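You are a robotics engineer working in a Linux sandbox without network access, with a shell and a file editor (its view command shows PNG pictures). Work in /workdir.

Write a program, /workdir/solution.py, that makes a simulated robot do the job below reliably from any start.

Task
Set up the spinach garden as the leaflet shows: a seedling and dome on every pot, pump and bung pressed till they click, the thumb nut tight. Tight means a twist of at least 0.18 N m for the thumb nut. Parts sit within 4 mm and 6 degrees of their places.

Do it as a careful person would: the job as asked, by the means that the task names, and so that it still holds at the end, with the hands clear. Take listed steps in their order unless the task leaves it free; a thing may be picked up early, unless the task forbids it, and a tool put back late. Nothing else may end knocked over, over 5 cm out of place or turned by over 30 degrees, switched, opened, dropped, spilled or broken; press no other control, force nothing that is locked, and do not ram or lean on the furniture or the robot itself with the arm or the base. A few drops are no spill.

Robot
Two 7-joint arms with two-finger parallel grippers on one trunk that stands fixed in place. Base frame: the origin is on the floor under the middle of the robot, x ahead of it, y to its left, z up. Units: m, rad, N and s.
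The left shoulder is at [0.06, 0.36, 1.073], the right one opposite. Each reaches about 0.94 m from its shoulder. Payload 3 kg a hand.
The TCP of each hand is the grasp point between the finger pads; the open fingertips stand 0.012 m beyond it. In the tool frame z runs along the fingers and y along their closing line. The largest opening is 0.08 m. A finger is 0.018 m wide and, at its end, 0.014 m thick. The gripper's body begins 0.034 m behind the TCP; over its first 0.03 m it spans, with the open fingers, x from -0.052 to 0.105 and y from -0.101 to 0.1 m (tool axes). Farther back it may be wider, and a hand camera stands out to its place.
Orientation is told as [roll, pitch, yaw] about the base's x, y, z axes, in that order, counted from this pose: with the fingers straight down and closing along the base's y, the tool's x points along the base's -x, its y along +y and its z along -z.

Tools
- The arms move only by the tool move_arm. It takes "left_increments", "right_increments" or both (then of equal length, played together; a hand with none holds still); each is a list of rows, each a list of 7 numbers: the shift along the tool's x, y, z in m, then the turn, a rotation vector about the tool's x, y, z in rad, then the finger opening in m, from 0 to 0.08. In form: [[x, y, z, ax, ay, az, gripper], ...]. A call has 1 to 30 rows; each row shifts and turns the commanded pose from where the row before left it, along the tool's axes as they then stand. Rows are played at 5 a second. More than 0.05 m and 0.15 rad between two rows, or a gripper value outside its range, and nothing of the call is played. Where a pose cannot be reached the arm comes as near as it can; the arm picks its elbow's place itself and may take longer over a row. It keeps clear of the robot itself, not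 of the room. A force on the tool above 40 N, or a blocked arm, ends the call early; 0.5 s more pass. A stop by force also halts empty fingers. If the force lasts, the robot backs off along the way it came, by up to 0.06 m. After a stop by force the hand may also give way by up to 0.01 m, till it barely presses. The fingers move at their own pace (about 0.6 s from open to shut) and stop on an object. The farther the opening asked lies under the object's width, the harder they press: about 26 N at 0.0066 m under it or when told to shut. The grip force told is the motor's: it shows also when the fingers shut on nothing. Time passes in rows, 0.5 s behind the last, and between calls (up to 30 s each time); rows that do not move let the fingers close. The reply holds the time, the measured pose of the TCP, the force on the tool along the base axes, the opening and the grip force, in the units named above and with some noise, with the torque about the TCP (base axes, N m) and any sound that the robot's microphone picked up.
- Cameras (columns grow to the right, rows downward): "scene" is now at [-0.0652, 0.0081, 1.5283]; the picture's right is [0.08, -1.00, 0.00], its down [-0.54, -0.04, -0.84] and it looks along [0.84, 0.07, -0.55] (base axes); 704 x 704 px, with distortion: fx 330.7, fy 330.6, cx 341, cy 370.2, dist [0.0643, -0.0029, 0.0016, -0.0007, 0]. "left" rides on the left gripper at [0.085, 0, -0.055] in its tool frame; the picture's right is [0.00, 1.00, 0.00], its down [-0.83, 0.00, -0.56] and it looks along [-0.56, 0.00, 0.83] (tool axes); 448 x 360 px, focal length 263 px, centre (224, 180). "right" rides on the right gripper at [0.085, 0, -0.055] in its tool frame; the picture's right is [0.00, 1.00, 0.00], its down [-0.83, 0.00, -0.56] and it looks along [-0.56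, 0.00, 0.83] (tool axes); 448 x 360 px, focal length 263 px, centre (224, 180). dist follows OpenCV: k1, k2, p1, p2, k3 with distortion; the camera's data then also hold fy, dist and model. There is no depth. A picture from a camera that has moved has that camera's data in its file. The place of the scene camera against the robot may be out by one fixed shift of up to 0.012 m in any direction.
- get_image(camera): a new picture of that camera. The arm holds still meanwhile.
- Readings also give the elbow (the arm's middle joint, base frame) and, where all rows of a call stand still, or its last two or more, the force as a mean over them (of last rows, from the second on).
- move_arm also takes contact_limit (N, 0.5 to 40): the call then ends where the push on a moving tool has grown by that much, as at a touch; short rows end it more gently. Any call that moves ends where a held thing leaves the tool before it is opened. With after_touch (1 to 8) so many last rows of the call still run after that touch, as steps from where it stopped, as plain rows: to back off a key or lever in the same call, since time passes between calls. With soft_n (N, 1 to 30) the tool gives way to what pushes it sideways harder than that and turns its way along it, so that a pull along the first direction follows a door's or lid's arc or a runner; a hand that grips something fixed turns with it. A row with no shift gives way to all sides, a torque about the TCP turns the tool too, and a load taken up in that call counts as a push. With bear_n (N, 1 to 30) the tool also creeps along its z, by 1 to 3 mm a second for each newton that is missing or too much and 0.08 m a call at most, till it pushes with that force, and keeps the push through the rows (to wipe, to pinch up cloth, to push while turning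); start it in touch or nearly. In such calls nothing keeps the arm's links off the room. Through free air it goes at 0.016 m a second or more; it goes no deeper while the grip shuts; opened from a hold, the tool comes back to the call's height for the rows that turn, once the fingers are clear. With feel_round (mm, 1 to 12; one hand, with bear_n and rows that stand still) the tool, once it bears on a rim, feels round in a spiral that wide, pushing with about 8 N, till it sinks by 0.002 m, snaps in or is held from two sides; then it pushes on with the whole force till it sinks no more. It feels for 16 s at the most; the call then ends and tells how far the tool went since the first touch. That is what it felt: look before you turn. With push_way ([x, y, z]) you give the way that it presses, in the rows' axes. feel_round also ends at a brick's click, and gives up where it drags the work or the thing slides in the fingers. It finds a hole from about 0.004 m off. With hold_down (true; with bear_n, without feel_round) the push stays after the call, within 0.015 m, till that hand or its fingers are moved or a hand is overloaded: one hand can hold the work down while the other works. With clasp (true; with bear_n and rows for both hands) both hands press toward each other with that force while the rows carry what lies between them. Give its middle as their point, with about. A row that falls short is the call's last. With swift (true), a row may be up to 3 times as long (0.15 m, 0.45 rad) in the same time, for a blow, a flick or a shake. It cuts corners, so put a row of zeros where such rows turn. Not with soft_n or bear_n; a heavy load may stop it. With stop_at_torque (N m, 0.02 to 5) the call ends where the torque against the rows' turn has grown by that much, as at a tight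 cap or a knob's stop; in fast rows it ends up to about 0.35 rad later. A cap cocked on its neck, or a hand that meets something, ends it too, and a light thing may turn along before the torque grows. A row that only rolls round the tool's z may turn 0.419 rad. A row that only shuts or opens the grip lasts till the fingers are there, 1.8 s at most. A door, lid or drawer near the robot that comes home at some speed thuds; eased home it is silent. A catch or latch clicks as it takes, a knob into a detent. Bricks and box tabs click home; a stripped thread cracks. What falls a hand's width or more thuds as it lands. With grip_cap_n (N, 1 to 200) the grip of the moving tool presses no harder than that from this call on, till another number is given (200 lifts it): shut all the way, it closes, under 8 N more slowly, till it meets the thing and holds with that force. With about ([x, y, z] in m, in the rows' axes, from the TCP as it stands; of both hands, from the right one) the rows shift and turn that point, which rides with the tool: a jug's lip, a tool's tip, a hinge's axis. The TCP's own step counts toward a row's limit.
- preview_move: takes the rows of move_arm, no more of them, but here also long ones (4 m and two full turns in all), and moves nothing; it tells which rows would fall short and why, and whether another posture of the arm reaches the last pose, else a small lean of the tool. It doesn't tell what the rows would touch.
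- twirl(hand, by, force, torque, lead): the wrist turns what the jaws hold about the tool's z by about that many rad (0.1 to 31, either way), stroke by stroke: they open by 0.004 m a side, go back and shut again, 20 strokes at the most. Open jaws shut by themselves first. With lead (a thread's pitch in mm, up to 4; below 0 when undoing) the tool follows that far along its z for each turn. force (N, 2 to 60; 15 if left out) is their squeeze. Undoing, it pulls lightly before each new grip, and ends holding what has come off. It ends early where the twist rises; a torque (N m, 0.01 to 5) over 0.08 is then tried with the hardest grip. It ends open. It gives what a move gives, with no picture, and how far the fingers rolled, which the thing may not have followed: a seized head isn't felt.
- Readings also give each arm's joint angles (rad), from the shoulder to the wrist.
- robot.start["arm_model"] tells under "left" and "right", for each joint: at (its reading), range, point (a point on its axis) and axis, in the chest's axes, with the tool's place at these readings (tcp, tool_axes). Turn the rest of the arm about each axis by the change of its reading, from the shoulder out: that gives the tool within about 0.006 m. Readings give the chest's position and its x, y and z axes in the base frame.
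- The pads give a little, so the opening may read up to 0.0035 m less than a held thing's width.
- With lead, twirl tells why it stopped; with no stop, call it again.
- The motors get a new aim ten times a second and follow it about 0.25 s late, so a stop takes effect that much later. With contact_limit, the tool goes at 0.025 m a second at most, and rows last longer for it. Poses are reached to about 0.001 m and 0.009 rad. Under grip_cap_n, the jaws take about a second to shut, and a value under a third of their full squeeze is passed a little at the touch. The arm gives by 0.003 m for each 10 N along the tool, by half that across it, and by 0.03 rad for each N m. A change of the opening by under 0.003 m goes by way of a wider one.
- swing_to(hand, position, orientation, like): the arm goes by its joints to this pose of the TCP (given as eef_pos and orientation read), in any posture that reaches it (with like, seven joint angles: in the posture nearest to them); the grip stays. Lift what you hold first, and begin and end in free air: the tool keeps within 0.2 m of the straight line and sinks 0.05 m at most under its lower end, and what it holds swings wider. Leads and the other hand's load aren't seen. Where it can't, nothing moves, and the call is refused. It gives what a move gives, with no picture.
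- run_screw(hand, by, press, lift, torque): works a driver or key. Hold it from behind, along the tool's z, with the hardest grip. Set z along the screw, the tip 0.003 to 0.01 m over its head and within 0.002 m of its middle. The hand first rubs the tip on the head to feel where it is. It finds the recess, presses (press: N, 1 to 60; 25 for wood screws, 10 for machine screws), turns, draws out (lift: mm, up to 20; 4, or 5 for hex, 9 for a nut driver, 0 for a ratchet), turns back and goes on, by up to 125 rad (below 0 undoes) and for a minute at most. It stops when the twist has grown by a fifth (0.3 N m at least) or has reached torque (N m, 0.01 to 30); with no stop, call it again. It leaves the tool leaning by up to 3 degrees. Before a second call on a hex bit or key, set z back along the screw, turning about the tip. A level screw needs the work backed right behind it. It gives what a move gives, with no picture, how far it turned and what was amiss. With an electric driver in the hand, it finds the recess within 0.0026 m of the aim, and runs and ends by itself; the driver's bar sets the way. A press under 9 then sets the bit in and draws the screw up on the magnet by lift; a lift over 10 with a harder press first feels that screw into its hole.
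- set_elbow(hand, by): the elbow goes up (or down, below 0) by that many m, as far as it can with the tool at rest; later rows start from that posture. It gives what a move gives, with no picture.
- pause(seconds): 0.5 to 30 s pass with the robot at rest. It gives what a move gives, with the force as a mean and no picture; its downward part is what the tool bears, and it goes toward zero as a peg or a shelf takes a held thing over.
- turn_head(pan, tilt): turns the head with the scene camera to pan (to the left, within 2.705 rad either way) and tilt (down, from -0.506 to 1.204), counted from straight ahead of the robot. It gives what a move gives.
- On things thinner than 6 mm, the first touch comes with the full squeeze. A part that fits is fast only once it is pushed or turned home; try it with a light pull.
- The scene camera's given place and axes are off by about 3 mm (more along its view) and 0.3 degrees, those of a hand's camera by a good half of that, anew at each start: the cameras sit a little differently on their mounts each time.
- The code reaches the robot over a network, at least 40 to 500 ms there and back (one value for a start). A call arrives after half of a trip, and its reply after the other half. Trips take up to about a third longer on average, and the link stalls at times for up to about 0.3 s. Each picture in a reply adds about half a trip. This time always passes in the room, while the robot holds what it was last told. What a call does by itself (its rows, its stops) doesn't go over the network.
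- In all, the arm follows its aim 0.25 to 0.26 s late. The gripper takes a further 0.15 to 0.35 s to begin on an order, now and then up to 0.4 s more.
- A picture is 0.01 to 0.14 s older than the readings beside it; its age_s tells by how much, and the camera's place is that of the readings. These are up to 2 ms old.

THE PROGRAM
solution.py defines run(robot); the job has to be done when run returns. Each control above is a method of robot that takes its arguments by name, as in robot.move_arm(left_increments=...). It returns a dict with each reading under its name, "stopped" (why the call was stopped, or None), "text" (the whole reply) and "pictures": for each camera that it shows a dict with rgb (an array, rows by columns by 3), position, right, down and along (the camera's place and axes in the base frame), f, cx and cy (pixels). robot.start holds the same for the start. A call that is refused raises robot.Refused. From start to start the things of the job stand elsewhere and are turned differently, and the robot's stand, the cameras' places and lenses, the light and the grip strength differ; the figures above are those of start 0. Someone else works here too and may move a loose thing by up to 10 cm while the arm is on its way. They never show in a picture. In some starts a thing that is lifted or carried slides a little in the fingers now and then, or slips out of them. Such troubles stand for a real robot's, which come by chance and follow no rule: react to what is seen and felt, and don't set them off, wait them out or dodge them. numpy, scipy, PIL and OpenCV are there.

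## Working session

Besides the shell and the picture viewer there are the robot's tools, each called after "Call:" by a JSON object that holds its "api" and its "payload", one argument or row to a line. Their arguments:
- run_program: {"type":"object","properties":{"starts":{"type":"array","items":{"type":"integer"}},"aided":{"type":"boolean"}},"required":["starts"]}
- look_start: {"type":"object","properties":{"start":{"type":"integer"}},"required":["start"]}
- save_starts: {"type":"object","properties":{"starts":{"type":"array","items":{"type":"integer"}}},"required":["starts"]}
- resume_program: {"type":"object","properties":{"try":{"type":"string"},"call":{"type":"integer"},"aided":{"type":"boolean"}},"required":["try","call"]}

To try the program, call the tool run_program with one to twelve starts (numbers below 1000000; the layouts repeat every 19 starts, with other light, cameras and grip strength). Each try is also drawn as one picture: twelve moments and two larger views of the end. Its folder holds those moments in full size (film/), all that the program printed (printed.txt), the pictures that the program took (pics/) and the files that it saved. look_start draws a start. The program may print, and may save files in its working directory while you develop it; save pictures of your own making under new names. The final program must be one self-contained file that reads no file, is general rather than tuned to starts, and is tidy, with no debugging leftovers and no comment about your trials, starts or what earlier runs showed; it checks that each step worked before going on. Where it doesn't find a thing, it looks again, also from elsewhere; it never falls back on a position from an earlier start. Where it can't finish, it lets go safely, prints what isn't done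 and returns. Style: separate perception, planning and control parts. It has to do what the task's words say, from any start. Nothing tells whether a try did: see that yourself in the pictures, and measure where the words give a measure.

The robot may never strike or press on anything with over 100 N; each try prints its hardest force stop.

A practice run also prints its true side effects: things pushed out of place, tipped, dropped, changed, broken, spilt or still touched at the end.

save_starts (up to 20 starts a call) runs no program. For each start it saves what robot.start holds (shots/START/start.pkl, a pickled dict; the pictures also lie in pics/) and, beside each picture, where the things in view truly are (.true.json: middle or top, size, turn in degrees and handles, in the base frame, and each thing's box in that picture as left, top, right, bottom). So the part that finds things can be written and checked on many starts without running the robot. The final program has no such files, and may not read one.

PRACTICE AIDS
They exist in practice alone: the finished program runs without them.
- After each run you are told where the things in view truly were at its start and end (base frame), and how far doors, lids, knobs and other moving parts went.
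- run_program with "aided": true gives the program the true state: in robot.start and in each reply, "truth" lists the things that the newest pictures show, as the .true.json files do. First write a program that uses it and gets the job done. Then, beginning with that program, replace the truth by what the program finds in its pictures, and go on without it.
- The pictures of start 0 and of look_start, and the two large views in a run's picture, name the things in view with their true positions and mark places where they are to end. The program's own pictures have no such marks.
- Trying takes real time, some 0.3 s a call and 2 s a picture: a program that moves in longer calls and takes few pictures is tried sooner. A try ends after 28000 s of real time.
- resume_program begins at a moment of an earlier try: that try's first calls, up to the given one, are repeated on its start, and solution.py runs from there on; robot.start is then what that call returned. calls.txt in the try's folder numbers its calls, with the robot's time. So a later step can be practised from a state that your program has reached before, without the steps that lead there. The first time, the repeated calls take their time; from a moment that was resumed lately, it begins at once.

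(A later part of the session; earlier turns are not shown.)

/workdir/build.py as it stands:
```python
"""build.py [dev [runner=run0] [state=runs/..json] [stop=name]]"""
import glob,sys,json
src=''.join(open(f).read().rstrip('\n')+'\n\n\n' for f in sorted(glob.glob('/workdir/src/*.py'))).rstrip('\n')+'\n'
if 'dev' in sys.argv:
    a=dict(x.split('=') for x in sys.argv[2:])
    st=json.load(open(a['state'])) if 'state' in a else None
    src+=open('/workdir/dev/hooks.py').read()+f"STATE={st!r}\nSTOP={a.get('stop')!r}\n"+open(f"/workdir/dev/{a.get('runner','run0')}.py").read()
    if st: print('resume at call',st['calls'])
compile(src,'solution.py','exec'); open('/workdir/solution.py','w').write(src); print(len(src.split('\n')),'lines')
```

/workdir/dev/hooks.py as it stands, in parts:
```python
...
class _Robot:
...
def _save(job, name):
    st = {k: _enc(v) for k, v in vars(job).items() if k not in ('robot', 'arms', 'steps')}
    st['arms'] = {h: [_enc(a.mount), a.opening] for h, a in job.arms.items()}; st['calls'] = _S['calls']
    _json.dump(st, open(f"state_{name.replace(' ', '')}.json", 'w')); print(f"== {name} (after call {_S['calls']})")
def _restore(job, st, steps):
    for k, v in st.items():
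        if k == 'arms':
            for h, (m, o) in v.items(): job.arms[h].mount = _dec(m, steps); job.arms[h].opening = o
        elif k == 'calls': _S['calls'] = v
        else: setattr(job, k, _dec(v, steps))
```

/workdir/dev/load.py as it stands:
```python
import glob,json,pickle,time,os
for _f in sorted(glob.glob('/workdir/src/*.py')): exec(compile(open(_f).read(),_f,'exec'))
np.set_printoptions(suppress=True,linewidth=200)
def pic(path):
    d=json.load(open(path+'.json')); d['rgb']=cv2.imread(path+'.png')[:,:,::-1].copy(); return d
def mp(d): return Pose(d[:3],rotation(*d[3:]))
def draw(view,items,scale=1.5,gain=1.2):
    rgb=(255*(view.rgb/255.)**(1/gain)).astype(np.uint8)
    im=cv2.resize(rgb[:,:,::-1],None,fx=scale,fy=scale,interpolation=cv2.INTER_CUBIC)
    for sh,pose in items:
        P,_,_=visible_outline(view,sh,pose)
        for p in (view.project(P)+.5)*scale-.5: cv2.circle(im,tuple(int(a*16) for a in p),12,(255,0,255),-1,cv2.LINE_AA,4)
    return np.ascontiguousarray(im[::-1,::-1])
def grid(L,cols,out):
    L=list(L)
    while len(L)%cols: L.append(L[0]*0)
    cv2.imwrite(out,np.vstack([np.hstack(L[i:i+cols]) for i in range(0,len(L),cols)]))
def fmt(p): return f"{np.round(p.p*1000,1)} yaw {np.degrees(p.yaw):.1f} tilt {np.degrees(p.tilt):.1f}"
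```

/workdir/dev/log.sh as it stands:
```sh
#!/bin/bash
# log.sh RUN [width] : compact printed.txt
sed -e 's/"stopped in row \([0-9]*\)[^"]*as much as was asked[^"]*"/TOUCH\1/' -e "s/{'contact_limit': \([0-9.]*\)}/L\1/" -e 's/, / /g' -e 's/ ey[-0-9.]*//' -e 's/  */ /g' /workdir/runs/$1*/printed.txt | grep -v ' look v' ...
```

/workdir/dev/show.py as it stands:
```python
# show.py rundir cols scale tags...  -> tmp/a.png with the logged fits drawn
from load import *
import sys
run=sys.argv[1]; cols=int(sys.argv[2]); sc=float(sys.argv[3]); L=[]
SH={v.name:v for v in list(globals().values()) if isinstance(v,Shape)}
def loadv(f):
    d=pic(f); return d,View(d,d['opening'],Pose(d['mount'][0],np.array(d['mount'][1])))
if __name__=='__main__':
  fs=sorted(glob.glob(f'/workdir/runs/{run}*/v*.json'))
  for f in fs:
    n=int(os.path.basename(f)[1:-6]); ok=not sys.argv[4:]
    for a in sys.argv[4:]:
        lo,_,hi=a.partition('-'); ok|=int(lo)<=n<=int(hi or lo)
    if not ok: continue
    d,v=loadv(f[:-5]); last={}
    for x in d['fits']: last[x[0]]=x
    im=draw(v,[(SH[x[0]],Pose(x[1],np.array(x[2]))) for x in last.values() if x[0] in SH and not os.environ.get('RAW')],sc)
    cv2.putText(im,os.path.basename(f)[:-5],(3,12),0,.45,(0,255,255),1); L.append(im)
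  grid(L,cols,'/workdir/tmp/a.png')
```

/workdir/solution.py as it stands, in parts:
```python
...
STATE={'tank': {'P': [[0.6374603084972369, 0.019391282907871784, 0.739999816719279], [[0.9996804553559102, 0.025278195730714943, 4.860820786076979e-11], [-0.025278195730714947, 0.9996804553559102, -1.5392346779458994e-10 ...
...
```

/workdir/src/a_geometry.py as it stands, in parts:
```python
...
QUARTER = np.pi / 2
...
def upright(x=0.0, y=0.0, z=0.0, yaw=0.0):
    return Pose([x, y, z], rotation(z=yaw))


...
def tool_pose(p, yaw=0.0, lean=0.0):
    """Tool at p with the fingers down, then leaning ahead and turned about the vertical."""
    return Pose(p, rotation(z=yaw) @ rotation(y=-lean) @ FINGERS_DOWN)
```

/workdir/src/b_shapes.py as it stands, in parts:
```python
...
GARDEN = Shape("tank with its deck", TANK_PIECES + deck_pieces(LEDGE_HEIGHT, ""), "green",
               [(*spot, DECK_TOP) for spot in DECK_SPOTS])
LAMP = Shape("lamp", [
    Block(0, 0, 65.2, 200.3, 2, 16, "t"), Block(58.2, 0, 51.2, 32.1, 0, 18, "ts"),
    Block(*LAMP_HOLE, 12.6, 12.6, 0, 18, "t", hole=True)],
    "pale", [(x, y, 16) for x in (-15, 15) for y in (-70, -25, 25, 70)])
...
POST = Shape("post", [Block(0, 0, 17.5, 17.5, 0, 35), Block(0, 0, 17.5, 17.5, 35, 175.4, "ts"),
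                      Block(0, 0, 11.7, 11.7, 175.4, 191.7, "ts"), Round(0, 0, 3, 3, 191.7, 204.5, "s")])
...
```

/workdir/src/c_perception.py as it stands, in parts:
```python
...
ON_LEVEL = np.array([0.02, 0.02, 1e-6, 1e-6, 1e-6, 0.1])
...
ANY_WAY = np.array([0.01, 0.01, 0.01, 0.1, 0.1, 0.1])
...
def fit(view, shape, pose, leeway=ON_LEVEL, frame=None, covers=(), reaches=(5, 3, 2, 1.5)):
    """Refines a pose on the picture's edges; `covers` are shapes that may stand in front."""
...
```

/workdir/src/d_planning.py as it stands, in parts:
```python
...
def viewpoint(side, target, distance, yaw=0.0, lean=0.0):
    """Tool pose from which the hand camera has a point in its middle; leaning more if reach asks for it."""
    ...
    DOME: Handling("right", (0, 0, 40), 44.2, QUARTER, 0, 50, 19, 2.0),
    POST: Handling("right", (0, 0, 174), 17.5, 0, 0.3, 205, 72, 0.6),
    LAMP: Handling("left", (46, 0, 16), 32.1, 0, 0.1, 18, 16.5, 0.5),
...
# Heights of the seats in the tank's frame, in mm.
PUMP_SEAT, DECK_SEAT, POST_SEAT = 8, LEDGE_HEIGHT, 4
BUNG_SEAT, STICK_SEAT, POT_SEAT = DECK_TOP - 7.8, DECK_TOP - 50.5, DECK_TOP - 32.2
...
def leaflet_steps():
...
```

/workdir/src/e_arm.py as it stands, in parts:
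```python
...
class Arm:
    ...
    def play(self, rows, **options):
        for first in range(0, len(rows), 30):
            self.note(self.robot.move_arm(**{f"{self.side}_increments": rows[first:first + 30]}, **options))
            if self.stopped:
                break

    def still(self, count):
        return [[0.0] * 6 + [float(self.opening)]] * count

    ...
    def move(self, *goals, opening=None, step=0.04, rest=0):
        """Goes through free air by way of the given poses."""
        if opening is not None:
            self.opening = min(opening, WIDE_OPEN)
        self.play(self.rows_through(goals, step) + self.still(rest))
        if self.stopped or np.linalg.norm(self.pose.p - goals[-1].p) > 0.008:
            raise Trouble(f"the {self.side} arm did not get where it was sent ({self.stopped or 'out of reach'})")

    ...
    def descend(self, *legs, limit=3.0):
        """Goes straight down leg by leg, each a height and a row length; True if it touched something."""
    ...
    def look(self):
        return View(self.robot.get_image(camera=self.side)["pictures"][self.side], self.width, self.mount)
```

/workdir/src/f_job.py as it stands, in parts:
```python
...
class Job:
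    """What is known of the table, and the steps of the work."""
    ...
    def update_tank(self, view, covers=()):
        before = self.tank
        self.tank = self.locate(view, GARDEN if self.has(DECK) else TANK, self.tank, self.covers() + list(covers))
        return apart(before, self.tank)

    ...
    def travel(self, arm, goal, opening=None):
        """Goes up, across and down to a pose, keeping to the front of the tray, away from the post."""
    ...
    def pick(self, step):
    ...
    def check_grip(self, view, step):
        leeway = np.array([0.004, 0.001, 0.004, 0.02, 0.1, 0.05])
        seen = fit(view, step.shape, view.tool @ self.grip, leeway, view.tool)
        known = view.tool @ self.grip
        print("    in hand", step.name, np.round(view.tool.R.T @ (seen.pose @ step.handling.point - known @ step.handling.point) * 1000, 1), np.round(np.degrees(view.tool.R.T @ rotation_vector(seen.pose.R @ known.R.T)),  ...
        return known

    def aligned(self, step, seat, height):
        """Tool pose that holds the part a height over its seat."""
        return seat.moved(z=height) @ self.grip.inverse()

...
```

```bash
cd /workdir && dev/log.sh 013 200 | cut -c1-190 | sed -n '12,110p'; cd dev; python3 show.py 013 3 1.2 312-378
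```

```text
 in hand dome 4 [-2.2 -0.1 0.5] [ 0.1 -0.3 -0. ]
 search r6 0.2s tank with its deck: [637.7 19.9 740. ] y-1.5 t0.0 d[ 0.2 0.5 -0. ] m0.93 v0.38
 #302 t562.6 r 3 p[656.2 -65.1 880.7] o[0.0 -0.005 1.543] F[-0.12 -0.1 -0.21] M[-0.03 0.01 0.02] w40.6/25.8 
 #303 t565.9 r 22 L3.0 p[654.7 -66.1 867.3] o[0.0 -0.005 1.543] F[-0.3 -0.7 0.6] M[0.0 0.04 0.02] w40.6/25.5 [TOUCH12]
gap dome 4 9.4
 fit dome: [654.6 -63.9 825.1] y-1.6 t0.7 d[ 0.2 1.7 -0.8] m0.53 v0.82
 in hand dome 4 [-2.3 0.1 0.8] [ 0.3 0.9 -0. ]
 #305 t567.9 r 1 p[654.7 -66.1 867.2] o[0.0 -0.005 1.543] F[-0.04 0.05 0.25] M[-0.01 -0.03 -0.01] w58.9/0.0 
 #306 t569.3 r 3 p[654.4 -65.8 909.0] o[-0.002 -0.005 1.543] F[-0.4 -0.6 -0.1] M[0.02 -0.06 0.03] w58.9/0.0 
 fit dome: [656.5 -64.9 817. ] y-1.5 t0.5 d[ 1. -0.3 0.1] m0.91 v1.00
seen dome 4 [ 1. -0.3 0.1] 0.5 0.91
== post (after call 307)
 #308 t575.1 r 22 p[876.4 -275.7 984.9] o[-0.005 -0.3 -0.013] F[0.61 -0.05 0.17] M[-0.02 -0.01 -0.01] w31.6/0.1 
 search r6 0.1s post: [ 876.2 -274.8 748. ] y-0.7 t0.0 d[0.2 0.7 0. ] m0.90 v1.00
 #310 t577.2 r 3 p[876.4 -274.1 969.2] o[-0.005 -0.3 -0.013] F[0.58 -0.3 0.05] M[0.02 -0.01 -0.03] w31.6/0.0 
 #311 t580.4 r 12 L3.0 p[875.9 -273.9 921.8] o[-0.005 -0.3 -0.013] F[-0.6 -0.5 0.4] M[-0.01 -0.04 0.0] w31.6/0.2 
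 #312 t581.9 r 1 p[875.8 -273.8 921.8] o[-0.004 -0.3 -0.013] F[-0.12 -0.01 -0.23] M[0.0 0.01 0.04] w17.5/26.3 
 fit post: [ 876.8 -274.7 748.4] y-0.8 t0.6 d[ 0.3 -0.2 0.8] m0.93 v0.59
 in hand post [ 1.4 0. -1.2] [ 0.1 -0.7 0. ]
 #314 t584.3 r 5 p[876.5 -273.9 961.4] o[-0.004 -0.3 -0.013] F[0.1 0.6 -1.1] M[-0.01 -0.02 -0.02] w17.5/26.3 
 #315 t588.7 r 18 p[724.4 16.8 1011.1] o[0.002 -0.297 -0.026] F[-0.06 0.44 -0.87] M[-0.06 -0.01 0.0] w17.5/26.0 
 fit post: [724.6 16.4 837.5] y-1.7 t0.0 d[ 0.4 -0.3 0.7] m0.99 v0.60
 in hand post [ 1.3 0. -1.1] [ 0.1 -0.7 0.2]
 search tank with its deck 0.006 nothing
 search r110 1.2s tank with its deck: [636.7 20. 740. ] y-1.4 t0.0 d[-1. 0.1 -0. ] m0.97 v0.24
 #317 t591.9 r 3 p[724.3 18.0 993.8] o[0.002 -0.304 -0.026] F[-0.08 0.17 -1.31] M[-0.02 -0.02 0.0] w17.5/26.4 
 #318 t593.4 r 3 p[722.5 18.7 993.9] o[0.002 -0.295 -0.026] F[0.13 -0.17 -1.09] M[-0.02 -0.03 0.02] w17.5/25.3 
 #319 t594.8 r 3 p[723.6 17.5 993.6] o[0.002 -0.303 -0.026] F[-0.06 -0.11 -0.79] M[0.03 0.04 0.01] w17.5/25.8 
 #320 t596.3 r 3 p[723.1 18.2 994.3] o[-0.003 -0.304 -0.017] F[0.13 -0.04 -0.91] M[-0.02 0.01 0.0] w17.5/25.7 
 #321 t597.7 r 3 p[723.3 18.2 993.8] o[-0.005 -0.295 -0.026] F[0.01 0.31 -0.75] M[0.02 0.0 -0.02] w17.5/26.2 
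 #322 t599.2 r 3 p[723.1 17.2 993.6] o[0.005 -0.302 -0.021] F[-0.14 -0.15 -0.8] M[0.0 -0.02 0.0] w17.5/26.5 
 #323 t605.2 r 30 L3.0 p[722.9 17.3 940.0] o[0.004 -0.299 -0.021] F[0.3 1.0 0.2] M[-0.02 -0.04 -0.02] w17.5/25.4 [TOUCH26]
gap post 22.2
 fit post: [722.9 18.2 766.3] y-1.3 t0.0 d[-0.1 -0. 0.7] m0.95 v0.60
 in hand post [ 1.2 0. -1.1] [ 0. -0.4 0.1]
 #325 t607.2 r 1 p[722.9 17.3 939.9] o[0.004 -0.299 -0.021] F[0.21 -0.24 0.18] M[-0.02 0.04 0.01] w31.7/0.0 
 #326 t608.7 r 3 p[722.0 17.5 991.2] o[0.004 -0.299 -0.021] F[0.1 0.6 -0.6] M[0.01 0.01 0.02] w31.7/0.0 
 fit post: [723. 17.3 748.1] y-5.4 t0.5 d[-0.7 -0.6 4.1] m0.56 v1.00
seen post [-0.7 -0.6 4.1] 0.5 0.56
 #328 t612.5 r 12 p[605.0 -270.5 989.8] o[-0.002 -0.002 -0.003] F[0.16 0.09 0.06] M[0.0 -0.03 0.02] w31.7/0.1 
== lamp (after call 328)
 #329 t616.9 l 14 p[862.9 326.5 825.6] o[0.001 -0.148 -0.078] F[0.13 0.16 -0.66] M[-0.04 0.02 0.01] w79.8/0.1 
 search r6 0.1s lamp: [818.4 330.2 748. ] y-4.6 t0.0 d[ 0.7 0. -0. ] m0.95 v0.67
 #331 t619.4 l 5 p[864.7 325.5 781.6] o[0.001 -0.148 -0.078] F[-0.1 0.12 0.04] M[0.02 0.02 -0.04] w46.0/0.1 
 #332 t620.8 l 3 p[864.4 326.6 782.5] o[-0.001 -0.155 -0.084] F[0.18 -0.15 -0.32] M[-0.04 0.02 -0.01] w46.0/0.0 
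 #333 t622.7 l 5 L3.0 p[864.4 327.0 763.4] o[-0.001 -0.155 -0.084] F[0.8 0.0 0.0] M[-0.02 -0.02 -0.01] w46.0/0.1 
 #334 t624.7 l 1 p[864.4 327.0 763.6] o[-0.003 -0.154 -0.084] F[0.2 -0.03 -0.18] M[0.03 0.06 -0.02] w32.0/25.4 
 fit lamp: [820.4 331. 745.9] y-4.8 t1.6 d[ 1.7 0.2 -2. ] m0.67 v0.40
 in hand lamp [-1.1 0.1 1. ] [-0.9 -1.5 0.2]
 #336 t627.0 l 5 p[864.0 328.0 803.4] o[-0.001 -0.155 -0.084] F[0.1 0.1 -1.8] M[0.02 -0.05 0.01] w32.0/26.2 
 #337 t631.3 l 17 p[702.2 18.8 971.9] o[-0.002 -0.15 -0.025] F[0.02 -0.25 -1.0] M[0.0 -0.04 0.03] w32.0/26.1 
 fit lamp: [659.3 20.6 954.8] y-1.9 t0.0 d[ 3.3 0.8 -1.6] m0.85 v0.41
 in hand lamp [-2.9 0.4 1.5] [-0.3 -0.7 0.5]
 #339 t633.3 l 3 p[702.3 18.5 955.7] o[-0.002 -0.159 -0.024] F[-0.01 -0.01 -0.92] M[0.0 -0.06 -0.02] w32.0/26.0 
 #340 t634.7 l 3 p[701.7 17.8 956.2] o[0.007 -0.152 -0.027] F[-0.24 -0.02 0.21] M[-0.03 -0.06 0.02] w32.0/26.5 
 #341 t636.2 l 3 p[701.6 18.0 955.8] o[-0.003 -0.157 -0.024] F[0.09 0.67 1.44] M[-0.02 -0.12 0.02] w32.0/25.8 
 #342 t637.6 l 3 p[701.6 18.1 955.8] o[-0.003 -0.157 -0.024] F[-0.13 0.3 2.02] M[-0.07 -0.11 0.03] w32.0/25.7 
 #343 t639.1 l 3 p[701.6 19.3 955.5] o[0.003 -0.152 -0.024] F[-0.27 0.18 2.76] M[-0.05 -0.19 0.01] w32.0/26.0 
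 #344 t640.6 l 3 p[702.8 18.2 955.8] o[0.003 -0.152 -0.024] F[-0.78 0.55 2.69] M[-0.04 -0.17 0.02] w32.0/26.4 
 #345 t642.2 l 22 L3.0 p[702.8 18.1 955.8] o[0.0 -0.15 -0.025] F[-0.7 -0.2 0.3] M[-0.03 -0.09 -0.01] w32.0/26.1 [TOUCH4]
gap lamp 20.8
 #346 t643.4 l 1 p[702.7 18.2 961.1] o[0.0 -0.148 -0.025] F[-0.3 -0.5 -0.8] M[0.01 -0.03 -0.01] w32.0/26.2 
 #347 t644.9 l 3 p[702.3 18.5 955.6] o[0.0 -0.159 -0.023] F[-0.23 -0.12 -0.91] M[-0.01 -0.05 0.0] w32.0/26.2 
 #348 t646.5 l 22 L3.0 p[702.4 18.3 955.5] o[0.0 -0.16 -0.023] F[0.3 -0.8 1.4] M[-0.03 -0.08 -0.01] w32.0/25.5 [TOUCH4]
gap lamp 20.5
 #349 t647.6 l 1 p[702.0 18.5 961.7] o[0.0 -0.159 -0.023] F[0.5 -0.1 -0.3] M[-0.03 -0.03 -0.02] w32.0/25.7 
 #350 t649.0 l 3 p[702.2 18.4 955.7] o[0.0 -0.152 -0.023] F[0.02 0.29 -0.54] M[0.0 -0.06 -0.01] w32.0/26.2 
 #351 t650.5 l 3 p[702.2 19.4 955.5] o[0.0 -0.152 -0.023] F[-0.27 -0.16 -0.26] M[-0.01 -0.03 -0.01] w32.0/25.6 
 #352 t651.9 l 3 p[701.3 18.3 955.8] o[0.0 -0.152 -0.023] F[0.06 0.16 -0.08] M[-0.02 -0.09 0.0] w32.0/25.8 
 #353 t653.4 l 3 p[702.3 19.5 955.6] o[-0.002 -0.154 -0.023] F[0.19 0.31 -0.08] M[0.01 -0.05 -0.03] w32.0/26.3 
 #354 t654.8 l 3 p[702.4 18.4 955.5] o[-0.002 -0.157 -0.023] F[-0.51 0.15 2.08] M[-0.03 -0.17 0.05] w32.0/26.2 
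 #355 t656.3 l 3 p[702.4 18.5 955.5] o[-0.002 -0.157 -0.023] F[-0.33 0.24 2.58] M[-0.04 -0.14 0.04] w32.0/25.7 
 #356 t657.9 l 21 L3.0 p[701.6 19.1 955.6] o[0.0 -0.159 -0.021] F[-0.2 1.2 0.7] M[-0.02 -0.1 -0.01] w32.0/26.2 [TOUCH4]
gap lamp 20.6
 #357 t659.0 l 1 p[701.6 19.1 960.9] o[0.002 -0.157 -0.022] F[0.4 0.9 -2.2] M[-0.02 -0.02 -0.02] w32.0/26.1 
 #358 t660.4 l 3 p[702.1 18.1 956.1] o[0.0 -0.15 -0.032] F[0.25 -0.04 -0.87] M[0.01 -0.03 -0.02] w32.0/26.4 
 #359 t661.9 l 3 p[702.1 19.5 955.8] o[0.0 -0.152 -0.021] F[-0.16 0.13 -1.1] M[-0.02 -0.08 0.01] w32.0/26.2 
 #360 t663.3 l 3 p[701.1 18.1 955.8] o[0.0 -0.152 -0.021] F[0.15 0.18 -0.35] M[-0.01 -0.05 -0.01] w32.0/25.8 
 #361 t664.7 l 3 p[701.2 19.7 955.6] o[0.0 -0.155 -0.021] F[-0.12 0.33 0.31] M[-0.02 -0.1 0.04] w32.0/25.4 
 #362 t666.2 l 3 p[702.1 18.6 955.6] o[-0.001 -0.159 -0.03] F[-0.03 0.45 2.12] M[-0.06 -0.16 0.0] w32.0/26.0 
 #363 t667.6 l 3 p[701.2 18.3 955.7] o[0.003 -0.156 -0.021] F[-0.17 0.22 3.03] M[-0.04 -0.14 0.01] w32.0/26.2 
 #364 t669.4 l 22 L3.0 p[702.0 18.0 955.7] o[0.005 -0.154 -0.021] F[-0.1 -0.8 2.7] M[-0.06 -0.13 0.05] w32.0/26.2 [TOUCH5]
gap lamp 20.7
 #365 t670.5 l 1 p[701.1 18.7 960.8] o[0.005 -0.154 -0.021] F[-0.7 -0.7 -0.4] M[0.02 -0.03 -0.06] w32.0/26.2 
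 #366 t671.9 l 3 p[701.2 18.9 956.2] o[-0.004 -0.157 -0.03] F[0.07 -0.29 -1.22] M[0.0 -0.04 0.01] w32.0/26.0 
 #367 t673.4 l 3 p[701.3 17.9 955.7] o[0.004 -0.15 -0.021] F[-0.07 0.1 0.78] M[-0.02 -0.09 0.0] w32.0/26.2 
 #368 t674.8 l 3 p[701.1 18.4 955.5] o[-0.007 -0.154 -0.019] F[0.12 0.33 0.05] M[0.02 -0.09 0.0] w32.0/26.1 
 #369 t676.3 l 3 p[701.2 18.3 955.5] o[0.001 -0.155 -0.03] F[-0.32 0.01 0.32] M[0.01 -0.08 -0.01] w32.0/26.0 
 #370 t677.8 l 21 L3.0 p[702.5 18.0 955.4] o[0.0 -0.16 -0.028] F[-0.9 1.3 0.6] M[-0.02 -0.09 -0.01] w32.0/26.3 [TOUCH3]
gap lamp 20.4
 #371 t678.8 l 1 p[702.0 18.3 961.6] o[0.007 -0.152 -0.03] F[0.5 -0.5 -1.3] M[0.01 -0.04 0.02] w32.0/25.8 
 #372 t680.3 l 3 p[701.5 18.0 955.6] o[-0.002 -0.155 -0.019] F[-0.1 0.22 0.05] M[0.0 -0.07 0.02] w32.0/25.7 
 #373 t681.9 l 22 L3.0 p[702.1 17.7 955.5] o[-0.002 -0.155 -0.019] F[0.5 -0.5 1.2] M[-0.02 -0.12 -0.01] w32.0/25.9 [TOUCH4]
gap lamp 20.5
 #374 t682.9 l 1 p[701.8 17.8 961.6] o[-0.002 -0.155 -0.019] F[0.3 -0.2 -0.5] M[-0.01 -0.04 -0.03] w32.0/25.7 
 #375 t684.4 l 3 p[702.0 18.0 955.6] o[-0.002 -0.157 -0.028] F[-0.07 0.15 -0.09] M[-0.01 -0.07 -0.02] w32.0/26.1 
 #376 t686.0 l 22 L3.0 p[702.3 17.9 955.6] o[-0.002 -0.157 -0.028] F[-0.7 1.3 0.2] M[0.0 -0.1 0.01] w32.0/26.2 [TOUCH4]
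gap lamp 20.6
 #377 t687.1 l 1 p[702.1 18.2 961.3] o[-0.002 -0.155 -0.028] F[-0.4 0.9 -1.1] M[0.01 -0.02 -0.01] w32.0/26.2 
```

View /workdir/tmp/a.png

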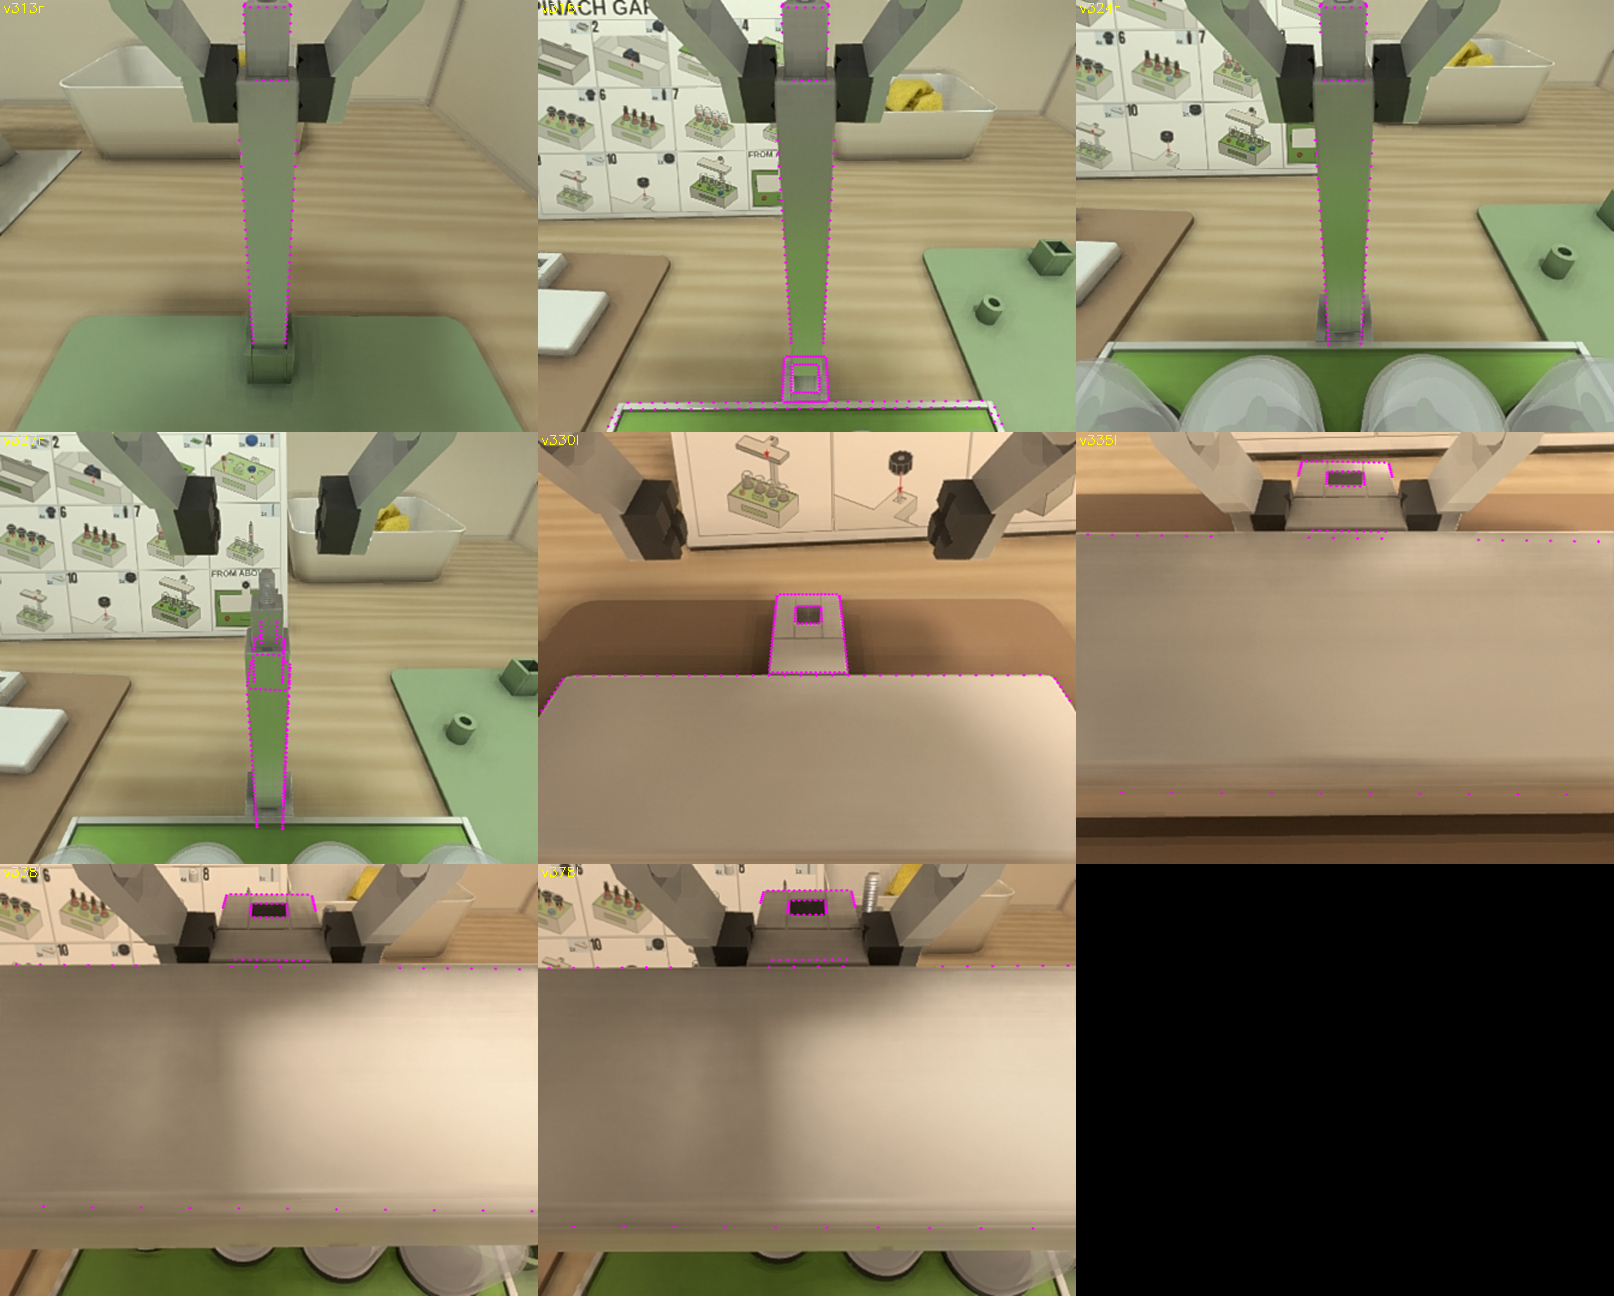

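```bash
cd /workdir
sed -i 's/PUMP_SEAT, DECK_SEAT, POST_SEAT = 8, LEDGE_HEIGHT, 4/PUMP_SEAT, DECK_SEAT, POST_SEAT = 8, LEDGE_HEIGHT, 26/; s/0.3, 205, 72, 0.6/0.3, 205, 50, 0.6/' src/d_planning.py
cat > dev/run2.py <<'E'
def run(robot):
    job = Job(_Robot(robot)); steps = leaflet_steps()
    try:
        _restore(job, STATE, steps)
        job.fitted[-1]=(steps[-3],steps[-3].seat)
        L,R=job.arms['left'],job.arms['right']
        step=steps[-2]
        job.pick(step)
        post=job.tank@steps[-3].seat
        R.move(viewpoint('right',post@(-0.03,0,0.11),0.30,QUARTER+job.tank.yaw),opening=.08,rest=2)
        v=R.look(); job.update_tank(v); post=job.tank@steps[-3].seat
        p1=fit(v,POST,post,ANY_WAY,covers=[(GARDEN,job.tank)]).pose
        print('tenon by right',p1@(0,0,.1917)*1000,post@(0,0,.1917)*1000)
        seat=job.tank@step.seat
        for dx,dz in ((-.045,.04),(-.03,.04),(0,.04)):
            job.travel(L,job.aligned(step,seat@upright(dx),dz))
            v=L.look(); held=job.check_grip(v,step)
            p2=fit(v,POST,post,ON_LEVEL,covers=[(LAMP,held)]).pose
            print('tenon by left',p2@(0,0,.1917)*1000)
        v=R.look(); fit(v,LAMP,L.pose@job.grip,ANY_WAY)
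        L.move(job.aligned(step,seat,.021),step=.005,rest=2)
        L.look(); R.look()
        _save(job,'x')
        floor=job.aligned(step,seat,0).p[2]
        L.descend((floor-.005,.001))
        print('gap',(L.pose.p[2]-floor)*1000)
        L.play(L.still(3))
        L.look(); R.look()
    except Exception: print(_tb.format_exc())
E
python3 build.py dev runner=run2 state=runs/013_start0/state_lamp.json
```

```text
resume at call 328
978 lines
```

Call:
{"api": "resume_program", "payload": {
  "try": "013_start0",
  "call": 328
}}

```text
start 0: the program ran to its end; ended at 634 s after 10 calls; force stops 0; side effects: gd lamp is still touched; picture: runs/014_start0/film.png
truly, at the start (base frame, m): garden tank middle [0.835, 0.024, 0.778], turned -96.0 degrees; planting deck middle [0.667, 0.342, 0.77], turned -95.0 degrees; net pot middle [0.609, -0.169, 0.77], turned -91.0 degrees; spinach seedling middle [0.676, -0.17, 0.781], turned -91.0 degrees; seedling dome middle [0.744, -0.171, 0.773], turned -91.0 degrees; net pot middle [0.608, -0.236, 0.77], turned -91.0 degrees; spinach seedling middle [0.675, -0.238, 0.781], turned -91.0 degrees; seedling dome middle [0.743, -0.239, 0.773], turned -91.0 degrees; net pot middle [0.606, -0.304, 0.77], turned -91.0 degrees; spinach seedling middle [0.673, -0.306, 0.781], turned -91.0 degrees; seedling dome middle [0.741, -0.307, 0.773], turned -91.0 degrees; net pot middle [0.605, -0.372, 0.77], turned -91.0 degrees; spinach seedling middle [0.672, -0.374, 0.781], turned -91.0 degrees; seedling dome middle [0.74, -0.375, 0.773], turned -91.0 degrees; level stick middle [0.812, -0.172, 0.781], turned -91.0 degrees; lamp post middle [0.877, -0.275, 0.85], turned -91.0 degrees
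truly, at the end (base frame, m): garden tank middle [0.653, 0.02, 0.778], turned -91.0 degrees; planting deck middle [0.638, 0.02, 0.82], turned -91.0 degrees; net pot middle [0.656, -0.064, 0.804], turned -92.0 degrees; spinach seedling middle [0.657, -0.063, 0.819], turned -91.0 degrees; seedling dome middle [0.658, -0.008, 0.842], turned -91.0 degrees; net pot middle [0.657, -0.008, 0.804], turned -92.0 degrees; spinach seedling middle [0.657, -0.008, 0.819], turned -92.0 degrees; seedling dome middle [0.659, 0.047, 0.842], turned -92.0 degrees; net pot middle [0.659, 0.048, 0.804], turned -91.0 degrees; spinach seedling middle [0.658, 0.048, 0.819], turned -91.0 degrees; seedling dome middle [0.657, -0.064, 0.842], turned -91.0 degrees; net pot middle [0.66, 0.104, 0.804], turned -92.0 degrees; spinach seedling middle [0.66, 0.104, 0.819], turned -91.0 degrees; seedling dome middle [0.66, 0.105, 0.842], turned -92.0 degrees; level stick middle [0.602, 0.096, 0.797], turned -87.0 degrees; lamp post middle [0.724, 0.018, 0.868], turned -91.0 degrees
  #329 t616.9 l 14  p[862.9, 326.5, 825.8] o[0.004, -0.15, -0.08] F[0.24, 0.17, -0.59] M[0.01, -0.02, -0.02] w79.8/0.0 ey0.34 
  #330 look v330l tool-reading [0.34 0.09 0.11] [-1.2  1.3 -1.1]
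    search r6 0.1s lamp: [818.8 330.1 748. ] y-4.6 t0.0 d[ 1.1 -0.1  0. ] m0.95 v0.67
  #331 t619.4 l 5  p[864.8, 325.8, 781.8] o[-0.005, -0.148, -0.078] F[-0.09, 0.35, 0.05] M[-0.01, -0.03, 0.01] w45.7/0.0 ey0.35 
  #332 t621.3 l 5 {'contact_limit': 3.0} p[865.8, 326.9, 764.5] o[-0.005, -0.148, -0.078] F[-0.1, 0.5, -0.4] M[0.0, -0.01, -0.04] w45.7/0.0 ey0.34 
  #333 t622.9 l 1  p[865.8, 326.8, 764.6] o[-0.005, -0.148, -0.078] F[0.1, -0.36, -0.09] M[0.01, 0.04, 0.04] w32.0/25.9 ey0.34 
  #334 look v334l tool-reading [-0.06 -0.11 -0.15] [-0.7  1.1 -1.2]
    fit lamp: [818.9 330.6 748.1] y-4.6 t0.0 d[0.1 0.2 0.2] m0.86 v0.39
    in hand lamp [-0.1  0.1 -0.2] [-0.2 -0.1  0.1]
  #335 t625.3 l 5  p[865.8, 326.7, 804.4] o[-0.005, -0.15, -0.078] F[0.6, 0.2, -1.3] M[0.0, -0.04, 0.0] w32.0/26.3 ey0.35 
  #336 t628.9 r 14  p[691.1, -64.6, 1068.6] o[0.002, 0.001, 1.546] F[0.02, 0.08, 0.34] M[0.0, -0.02, 0.01] w79.8/0.0 ey-0.29 
  #337 look v337r tool-reading [-0.19 -0.15 -0.5 ] [-1.3  0.3 -0.4]
    search r6 0.2s tank with its deck: [637.4  19.7 740. ] y-1.4 t0.0 d[ 0.7 -0.3 -0. ] m0.93 v0.54
    fit post: [719.8   3.8 775.4] y-6.9 t1.5 d[ -4.6 -13.7   9.4] m0.76 v0.99
tenon by right [722.26862371   8.05164818 967.01554682] [724.38241405  17.52411557 957.69980557]
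  #338 t633.6 l 18  p[672.9, 45.3, 993.9] o[-0.033, -0.122, -0.004] F[8.2, 15.1, -6.2] M[-1.16, 0.76, 0.6] w32.0/26.3 ey0.27 ['left hand out of reach, approached as far as the arm can: row 15 (row 15: the arm would meet the other arm; short by 0.022 m and 0.0 rad)']
Traceback (most recent call last):
  File "solution.py", line 964, in run
    job.travel(L,job.aligned(step,seat@upright(dx),dz))
    ~~~~~~~~~~^^^^^^^^^^^^^^^^^^^^^^^^^^^^^^^^^^^^^^^^^
  File "solution.py", line 795, in travel
    arm.move(*way, opening=opening, rest=2)
    ~~~~~~~~^^^^^^^^^^^^^^^^^^^^^^^^^^^^^^^
  File "solution.py", line 681, in move
    raise Trouble(f"the {self.side} arm did not get where it was sent ({self.stopped or 'out of reach'})")
<run_path>.Trouble: the left arm did not get where it was sent (out of reach)
```

```bash
cd /workdir && cat > dev/run2.py <<'E'
def run(robot):
    job = Job(_Robot(robot)); steps = leaflet_steps()
    try:
        _restore(job, STATE, steps)
        job.fitted[-1]=(steps[-3],steps[-3].seat)
        L,R=job.arms['left'],job.arms['right']
        step=steps[-2]
        job.pick(step)
        post=job.tank@steps[-3].seat
        R.move(tool_pose((.69,-.25,1.03),QUARTER),opening=.08,rest=2)
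        v=R.look(); job.update_tank(v); post=job.tank@steps[-3].seat
        p1=fit(v,POST,post,ANY_WAY,covers=[(GARDEN,job.tank)]).pose
        print('tenon by right',p1@(0,0,.1917)*1000,post@(0,0,.1917)*1000)
        seat=job.tank@step.seat
        for dx,dz in ((-.07,.04),(-.05,.04),(-.03,.02),(-.03,.04),(0,.04)):
            L.move(job.aligned(step,seat@upright(dx),dz),rest=2) if dx>-.06 else job.travel(L,job.aligned(step,seat@upright(dx),dz))
            v=L.look(); held=job.check_grip(v,step)
            p2=fit(v,POST,post,ON_LEVEL,covers=[(LAMP,held)]).pose
            print('tenon by left',p2@(0,0,.1917)*1000)
        v=R.look(); fit(v,LAMP,L.pose@job.grip,ANY_WAY)
        L.move(job.aligned(step,seat,.021),step=.005,rest=2)
        L.look(); R.look()
        _save(job,'x')
        floor=job.aligned(step,seat,0).p[2]
        L.descend((floor-.005,.001))
        print('gap',(L.pose.p[2]-floor)*1000)
        L.play(L.still(3))
        L.look(); R.look()
    except Exception: print(_tb.format_exc())
E
python3 build.py dev runner=run2 state=runs/013_start0/state_lamp.json
```

```text
resume at call 328
978 lines
```

Call:
{"api": "resume_program", "payload": {
  "try": "013_start0",
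  "call": 328
}}

```text
start 0: the program ran to its end; ended at 652 s after 27 calls; force stops 0; side effects: gd lamp is still touched; picture: runs/015_start0/film.png
truly, at the start (base frame, m): garden tank middle [0.835, 0.024, 0.778], turned -96.0 degrees; planting deck middle [0.667, 0.342, 0.77], turned -95.0 degrees; net pot middle [0.609, -0.169, 0.77], turned -91.0 degrees; spinach seedling middle [0.676, -0.17, 0.781], turned -91.0 degrees; seedling dome middle [0.744, -0.171, 0.773], turned -91.0 degrees; net pot middle [0.608, -0.236, 0.77], turned -91.0 degrees; spinach seedling middle [0.675, -0.238, 0.781], turned -91.0 degrees; seedling dome middle [0.743, -0.239, 0.773], turned -91.0 degrees; net pot middle [0.606, -0.304, 0.77], turned -91.0 degrees; spinach seedling middle [0.673, -0.306, 0.781], turned -91.0 degrees; seedling dome middle [0.741, -0.307, 0.773], turned -91.0 degrees; net pot middle [0.605, -0.372, 0.77], turned -91.0 degrees; spinach seedling middle [0.672, -0.374, 0.781], turned -91.0 degrees; seedling dome middle [0.74, -0.375, 0.773], turned -91.0 degrees; level stick middle [0.812, -0.172, 0.781], turned -91.0 degrees; lamp post middle [0.877, -0.275, 0.85], turned -91.0 degrees
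truly, at the end (base frame, m): garden tank middle [0.653, 0.02, 0.778], turned -91.0 degrees; planting deck middle [0.638, 0.02, 0.82], turned -91.0 degrees; net pot middle [0.656, -0.064, 0.804], turned -92.0 degrees; spinach seedling middle [0.657, -0.063, 0.819], turned -91.0 degrees; seedling dome middle [0.658, -0.008, 0.842], turned -91.0 degrees; net pot middle [0.657, -0.008, 0.804], turned -92.0 degrees; spinach seedling middle [0.657, -0.008, 0.819], turned -92.0 degrees; seedling dome middle [0.659, 0.047, 0.842], turned -92.0 degrees; net pot middle [0.659, 0.048, 0.804], turned -91.0 degrees; spinach seedling middle [0.658, 0.048, 0.819], turned -91.0 degrees; seedling dome middle [0.657, -0.064, 0.842], turned -91.0 degrees; net pot middle [0.66, 0.104, 0.804], turned -92.0 degrees; spinach seedling middle [0.66, 0.104, 0.819], turned -91.0 degrees; seedling dome middle [0.66, 0.105, 0.842], turned -92.0 degrees; level stick middle [0.602, 0.096, 0.797], turned -87.0 degrees; lamp post middle [0.725, 0.018, 0.868], turned -91.0 degrees
.4] [-0.5 -0.1  0.4]
    fit post: [724.9  17.2 766. ] y-1.5 t0.0 d[0. 0. 0.] m0.00 v0.30
tenon by left [724.91137039  17.20117716 957.69980772]
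  #342 t638.3 l 3  p[673.9, 18.7, 978.5] o[-0.002, -0.145, -0.022] F[0.2, -0.21, -1.56] M[-0.01, -0.02, -0.05] w32.0/26.4 ey0.25 
  #343 look v343l tool-reading [ 0.09 -0.18 -0.06] [ 0.5  1.4 -0.7]
    fit lamp: [627.9  20.3 961.6] y-1.6 t0.4 d[ 1.2  0.7 -0.4] m0.86 v0.39
    in hand lamp [-1.   0.3  0.4] [-0.6 -0.2  0.4]
    fit post: [724.9  17.2 766. ] y-1.5 t0.0 d[0. 0. 0.] m0.00 v0.21
tenon by left [724.91137039  17.20117716 957.69980772]
  #344 t640.3 l 3  p[673.2, 17.8, 997.5] o[0.0, -0.147, -0.032] F[-0.2, 0.15, -0.79] M[0.0, -0.07, -0.01] w32.0/25.9 ey0.26 
  #345 look v345l tool-reading [ 0.01 -0.25  0.04] [-0.8  2.3  0.4]
    fit lamp: [627.2  19.7 980.7] y-2.1 t0.4 d[ 1.1  0.6 -0.4] m0.85 v0.39
    in hand lamp [-1.   0.3  0.4] [-0.6 -0.2  0.4]
    fit post: [724.9  17.2 766. ] y-1.5 t0.0 d[0. 0. 0.] m0.00 v0.27
tenon by left [724.91137039  17.20117716 957.69980772]
  #346 t642.3 l 3  p[704.0, 17.5, 998.4] o[0.0, -0.148, -0.023] F[0.28, 0.25, -0.79] M[-0.01, -0.07, 0.0] w32.0/25.8 ey0.25 
  #347 look v347l tool-reading [ 0.11  0.12 -0.19] [-1.2  1.5 -0. ]
    fit lamp: [658.1  19.2 981.3] y-1.5 t0.4 d[ 1.2  0.5 -0.4] m0.81 v0.39
    in hand lamp [-1.   0.2  0.4] [-0.6 -0.2  0.3]
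    fit post: [724.9  17.2 766. ] y-1.5 t0.0 d[0. 0. 0.] m0.00 v0.24
tenon by left [724.91137039  17.20117716 957.69980772]
  #348 look v348r tool-reading [-0.31  0.44 -0.24] [-0.8  1.6 -2.4]
    fit lamp: [656.9  18.6 981.8] y-1.3 t0.0 d[0. 0. 0.] m0.00 v0.00
  #349 t645.5 l 6  p[704.8, 18.3, 979.3] o[0.0, -0.148, -0.023] F[0.09, -0.31, -1.21] M[0.0, -0.01, 0.01] w32.0/25.8 ey0.25 
  #350 look v350l tool-reading [ 0.12  0.08 -0.18] [-0.9  1.3 -0.6]
  #351 look v351r tool-reading [-0.31  0.44 -0.24] [-0.8  1.6 -2.5]
== x (after call 351)
  #352 t649.0 l 27 {'contact_limit': 3.0} p[705.7, 17.9, 975.0] o[-0.002, -0.148, -0.023] F[0.1, -0.5, 0.3] M[-0.03, -0.05, 0.0] w32.0/26.4 ey0.25 ["stopped in row 8 (left hand): the force on the tool changed by as much as was asked; the commanded pose now lies on the row's line, as far along as the tool got"]
gap 16.997687800675564
  #353 t650.5 l 3  p[705.7, 18.0, 975.0] o[-0.002, -0.148, -0.023] F[-0.12, 0.01, 0.13] M[-0.01, -0.07, -0.02] w32.0/26.2 ey0.25 
  #354 look v354l tool-reading [-0.36  0.06 -0.04] [ 0.7  0.9 -0.4]
  #355 look v355r tool-reading [-0.3   0.34 -0.14] [-0.8  1.5 -2.6]
```

```bash
cd /workdir && dev/log.sh 015 200 | cut -c1-190 | head -40; cd dev; python3 show.py 015 3 1.2 336-378
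```

```text
 #329 t616.9 l 14 p[862.9 326.5 825.8] o[0.004 -0.15 -0.08] F[0.24 0.17 -0.59] M[0.01 -0.02 -0.02] w79.8/0.0 
 search r6 0.1s lamp: [818.8 330.1 748. ] y-4.6 t0.0 d[ 1.1 -0.1 0. ] m0.96 v0.67
 #331 t619.4 l 5 p[864.8 325.8 781.8] o[-0.005 -0.148 -0.078] F[-0.09 0.35 0.05] M[-0.01 -0.03 0.01] w45.7/0.0 
 #332 t621.3 l 5 L3.0 p[865.8 326.9 764.5] o[-0.005 -0.148 -0.078] F[-0.1 0.5 -0.4] M[0.0 -0.01 -0.04] w45.7/0.0 
 #333 t622.9 l 1 p[865.8 326.8 764.6] o[-0.005 -0.148 -0.078] F[0.1 -0.36 -0.09] M[0.01 0.04 0.04] w32.0/25.9 
 fit lamp: [818.9 330.5 748. ] y-4.6 t0.0 d[0.2 0.1 0.1] m0.86 v0.39
 in hand lamp [-0.1 0.1 -0.2] [-0.3 -0.1 0. ]
 #335 t625.3 l 5 p[865.6 326.7 804.6] o[-0.005 -0.15 -0.078] F[0.6 0.2 -1.3] M[0.0 -0.04 0.0] w32.0/26.3 
 #336 t628.9 r 14 p[689.9 -250.2 1029.6] o[0.002 0.002 1.571] F[0.07 -0.16 0.16] M[-0.02 -0.01 0.0] w79.9/0.1 
 search r6 0.3s tank with its deck: [637.9 19.4 740. ] y-1.5 t0.0 d[ 1.2 -0.6 -0. ] m0.95 v0.54
 fit post: [723.6 12.1 770.6] y-2.4 t1.2 d[-1.3 -5.1 4.6] m0.89 v0.59
tenon by right [724.25128632 8.00060889 962.22091276] [724.91137039 17.20117716 957.69980772]
 #338 t634.2 l 18 p[633.4 20.1 996.4] o[-0.002 -0.147 -0.033] F[-0.12 -0.5 -1.19] M[0.01 -0.07 0.01] w32.0/26.4 
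 fit lamp: [587. 22.5 979.8] y-2.5 t0.0 d[0.6 0.7 0. ] m0.69 v0.39
 in hand lamp [-0.5 0.2 0.1] [-0.2 -0. 0.6]
 fit post: [724.9 17.2 766. ] y-1.5 t0.0 d[0. 0. 0.] m0.00 v0.33
tenon by left [724.91137039 17.20117716 957.69980772]
 #340 t636.2 l 3 p[654.2 19.0 998.1] o[0.001 -0.152 -0.021] F[0.23 0.06 -0.93] M[0.02 -0.05 0.01] w32.0/26.2 
 fit lamp: [608.2 21. 980.7] y-1.6 t0.5 d[ 1.1 0.7 -0.4] m0.81 v0.39
 in hand lamp [-1. 0.3 0.4] [-0.5 -0.1 0.4]
 fit post: [724.9 17.2 766. ] y-1.5 t0.0 d[0. 0. 0.] m0.00 v0.30
tenon by left [724.91137039 17.20117716 957.69980772]
 #342 t638.3 l 3 p[673.9 18.7 978.5] o[-0.002 -0.145 -0.022] F[0.2 -0.21 -1.56] M[-0.01 -0.02 -0.05] w32.0/26.4 
 fit lamp: [627.9 20.3 961.6] y-1.6 t0.4 d[ 1.2 0.7 -0.4] m0.86 v0.39
 in hand lamp [-1. 0.3 0.4] [-0.6 -0.2 0.4]
 fit post: [724.9 17.2 766. ] y-1.5 t0.0 d[0. 0. 0.] m0.00 v0.21
tenon by left [724.91137039 17.20117716 957.69980772]
 #344 t640.3 l 3 p[673.2 17.8 997.5] o[0.0 -0.147 -0.032] F[-0.2 0.15 -0.79] M[0.0 -0.07 -0.01] w32.0/25.9 
 fit lamp: [627.2 19.7 980.7] y-2.1 t0.4 d[ 1.1 0.6 -0.4] m0.85 v0.39
 in hand lamp [-1. 0.3 0.4] [-0.6 -0.2 0.4]
 fit post: [724.9 17.2 766. ] y-1.5 t0.0 d[0. 0. 0.] m0.00 v0.27
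tenon by left [724.91137039 17.20117716 957.69980772]
 #346 t642.3 l 3 p[704.0 17.5 998.4] o[0.0 -0.148 -0.023] F[0.28 0.25 -0.79] M[-0.01 -0.07 0.0] w32.0/25.8 
 fit lamp: [658.1 19.2 981.3] y-1.5 t0.4 d[ 1.2 0.5 -0.4] m0.81 v0.39
 in hand lamp [-1. 0.2 0.4] [-0.6 -0.2 0.3]
 fit post: [724.9 17.2 766. ] y-1.5 t0.0 d[0. 0. 0.] m0.00 v0.24
tenon by left [724.91137039 17.20117716 957.69980772]
 fit lamp: [656.9 18.6 981.8] y-1.3 t0.0 d[0. 0. 0.] m0.00 v0.00
 #349 t645.5 l 6 p[704.8 18.3 979.3] o[0.0 -0.148 -0.023] F[0.09 -0.31 -1.21] M[0.0 -0.01 0.01] w32.0/25.8 
== x (after call 351)
```

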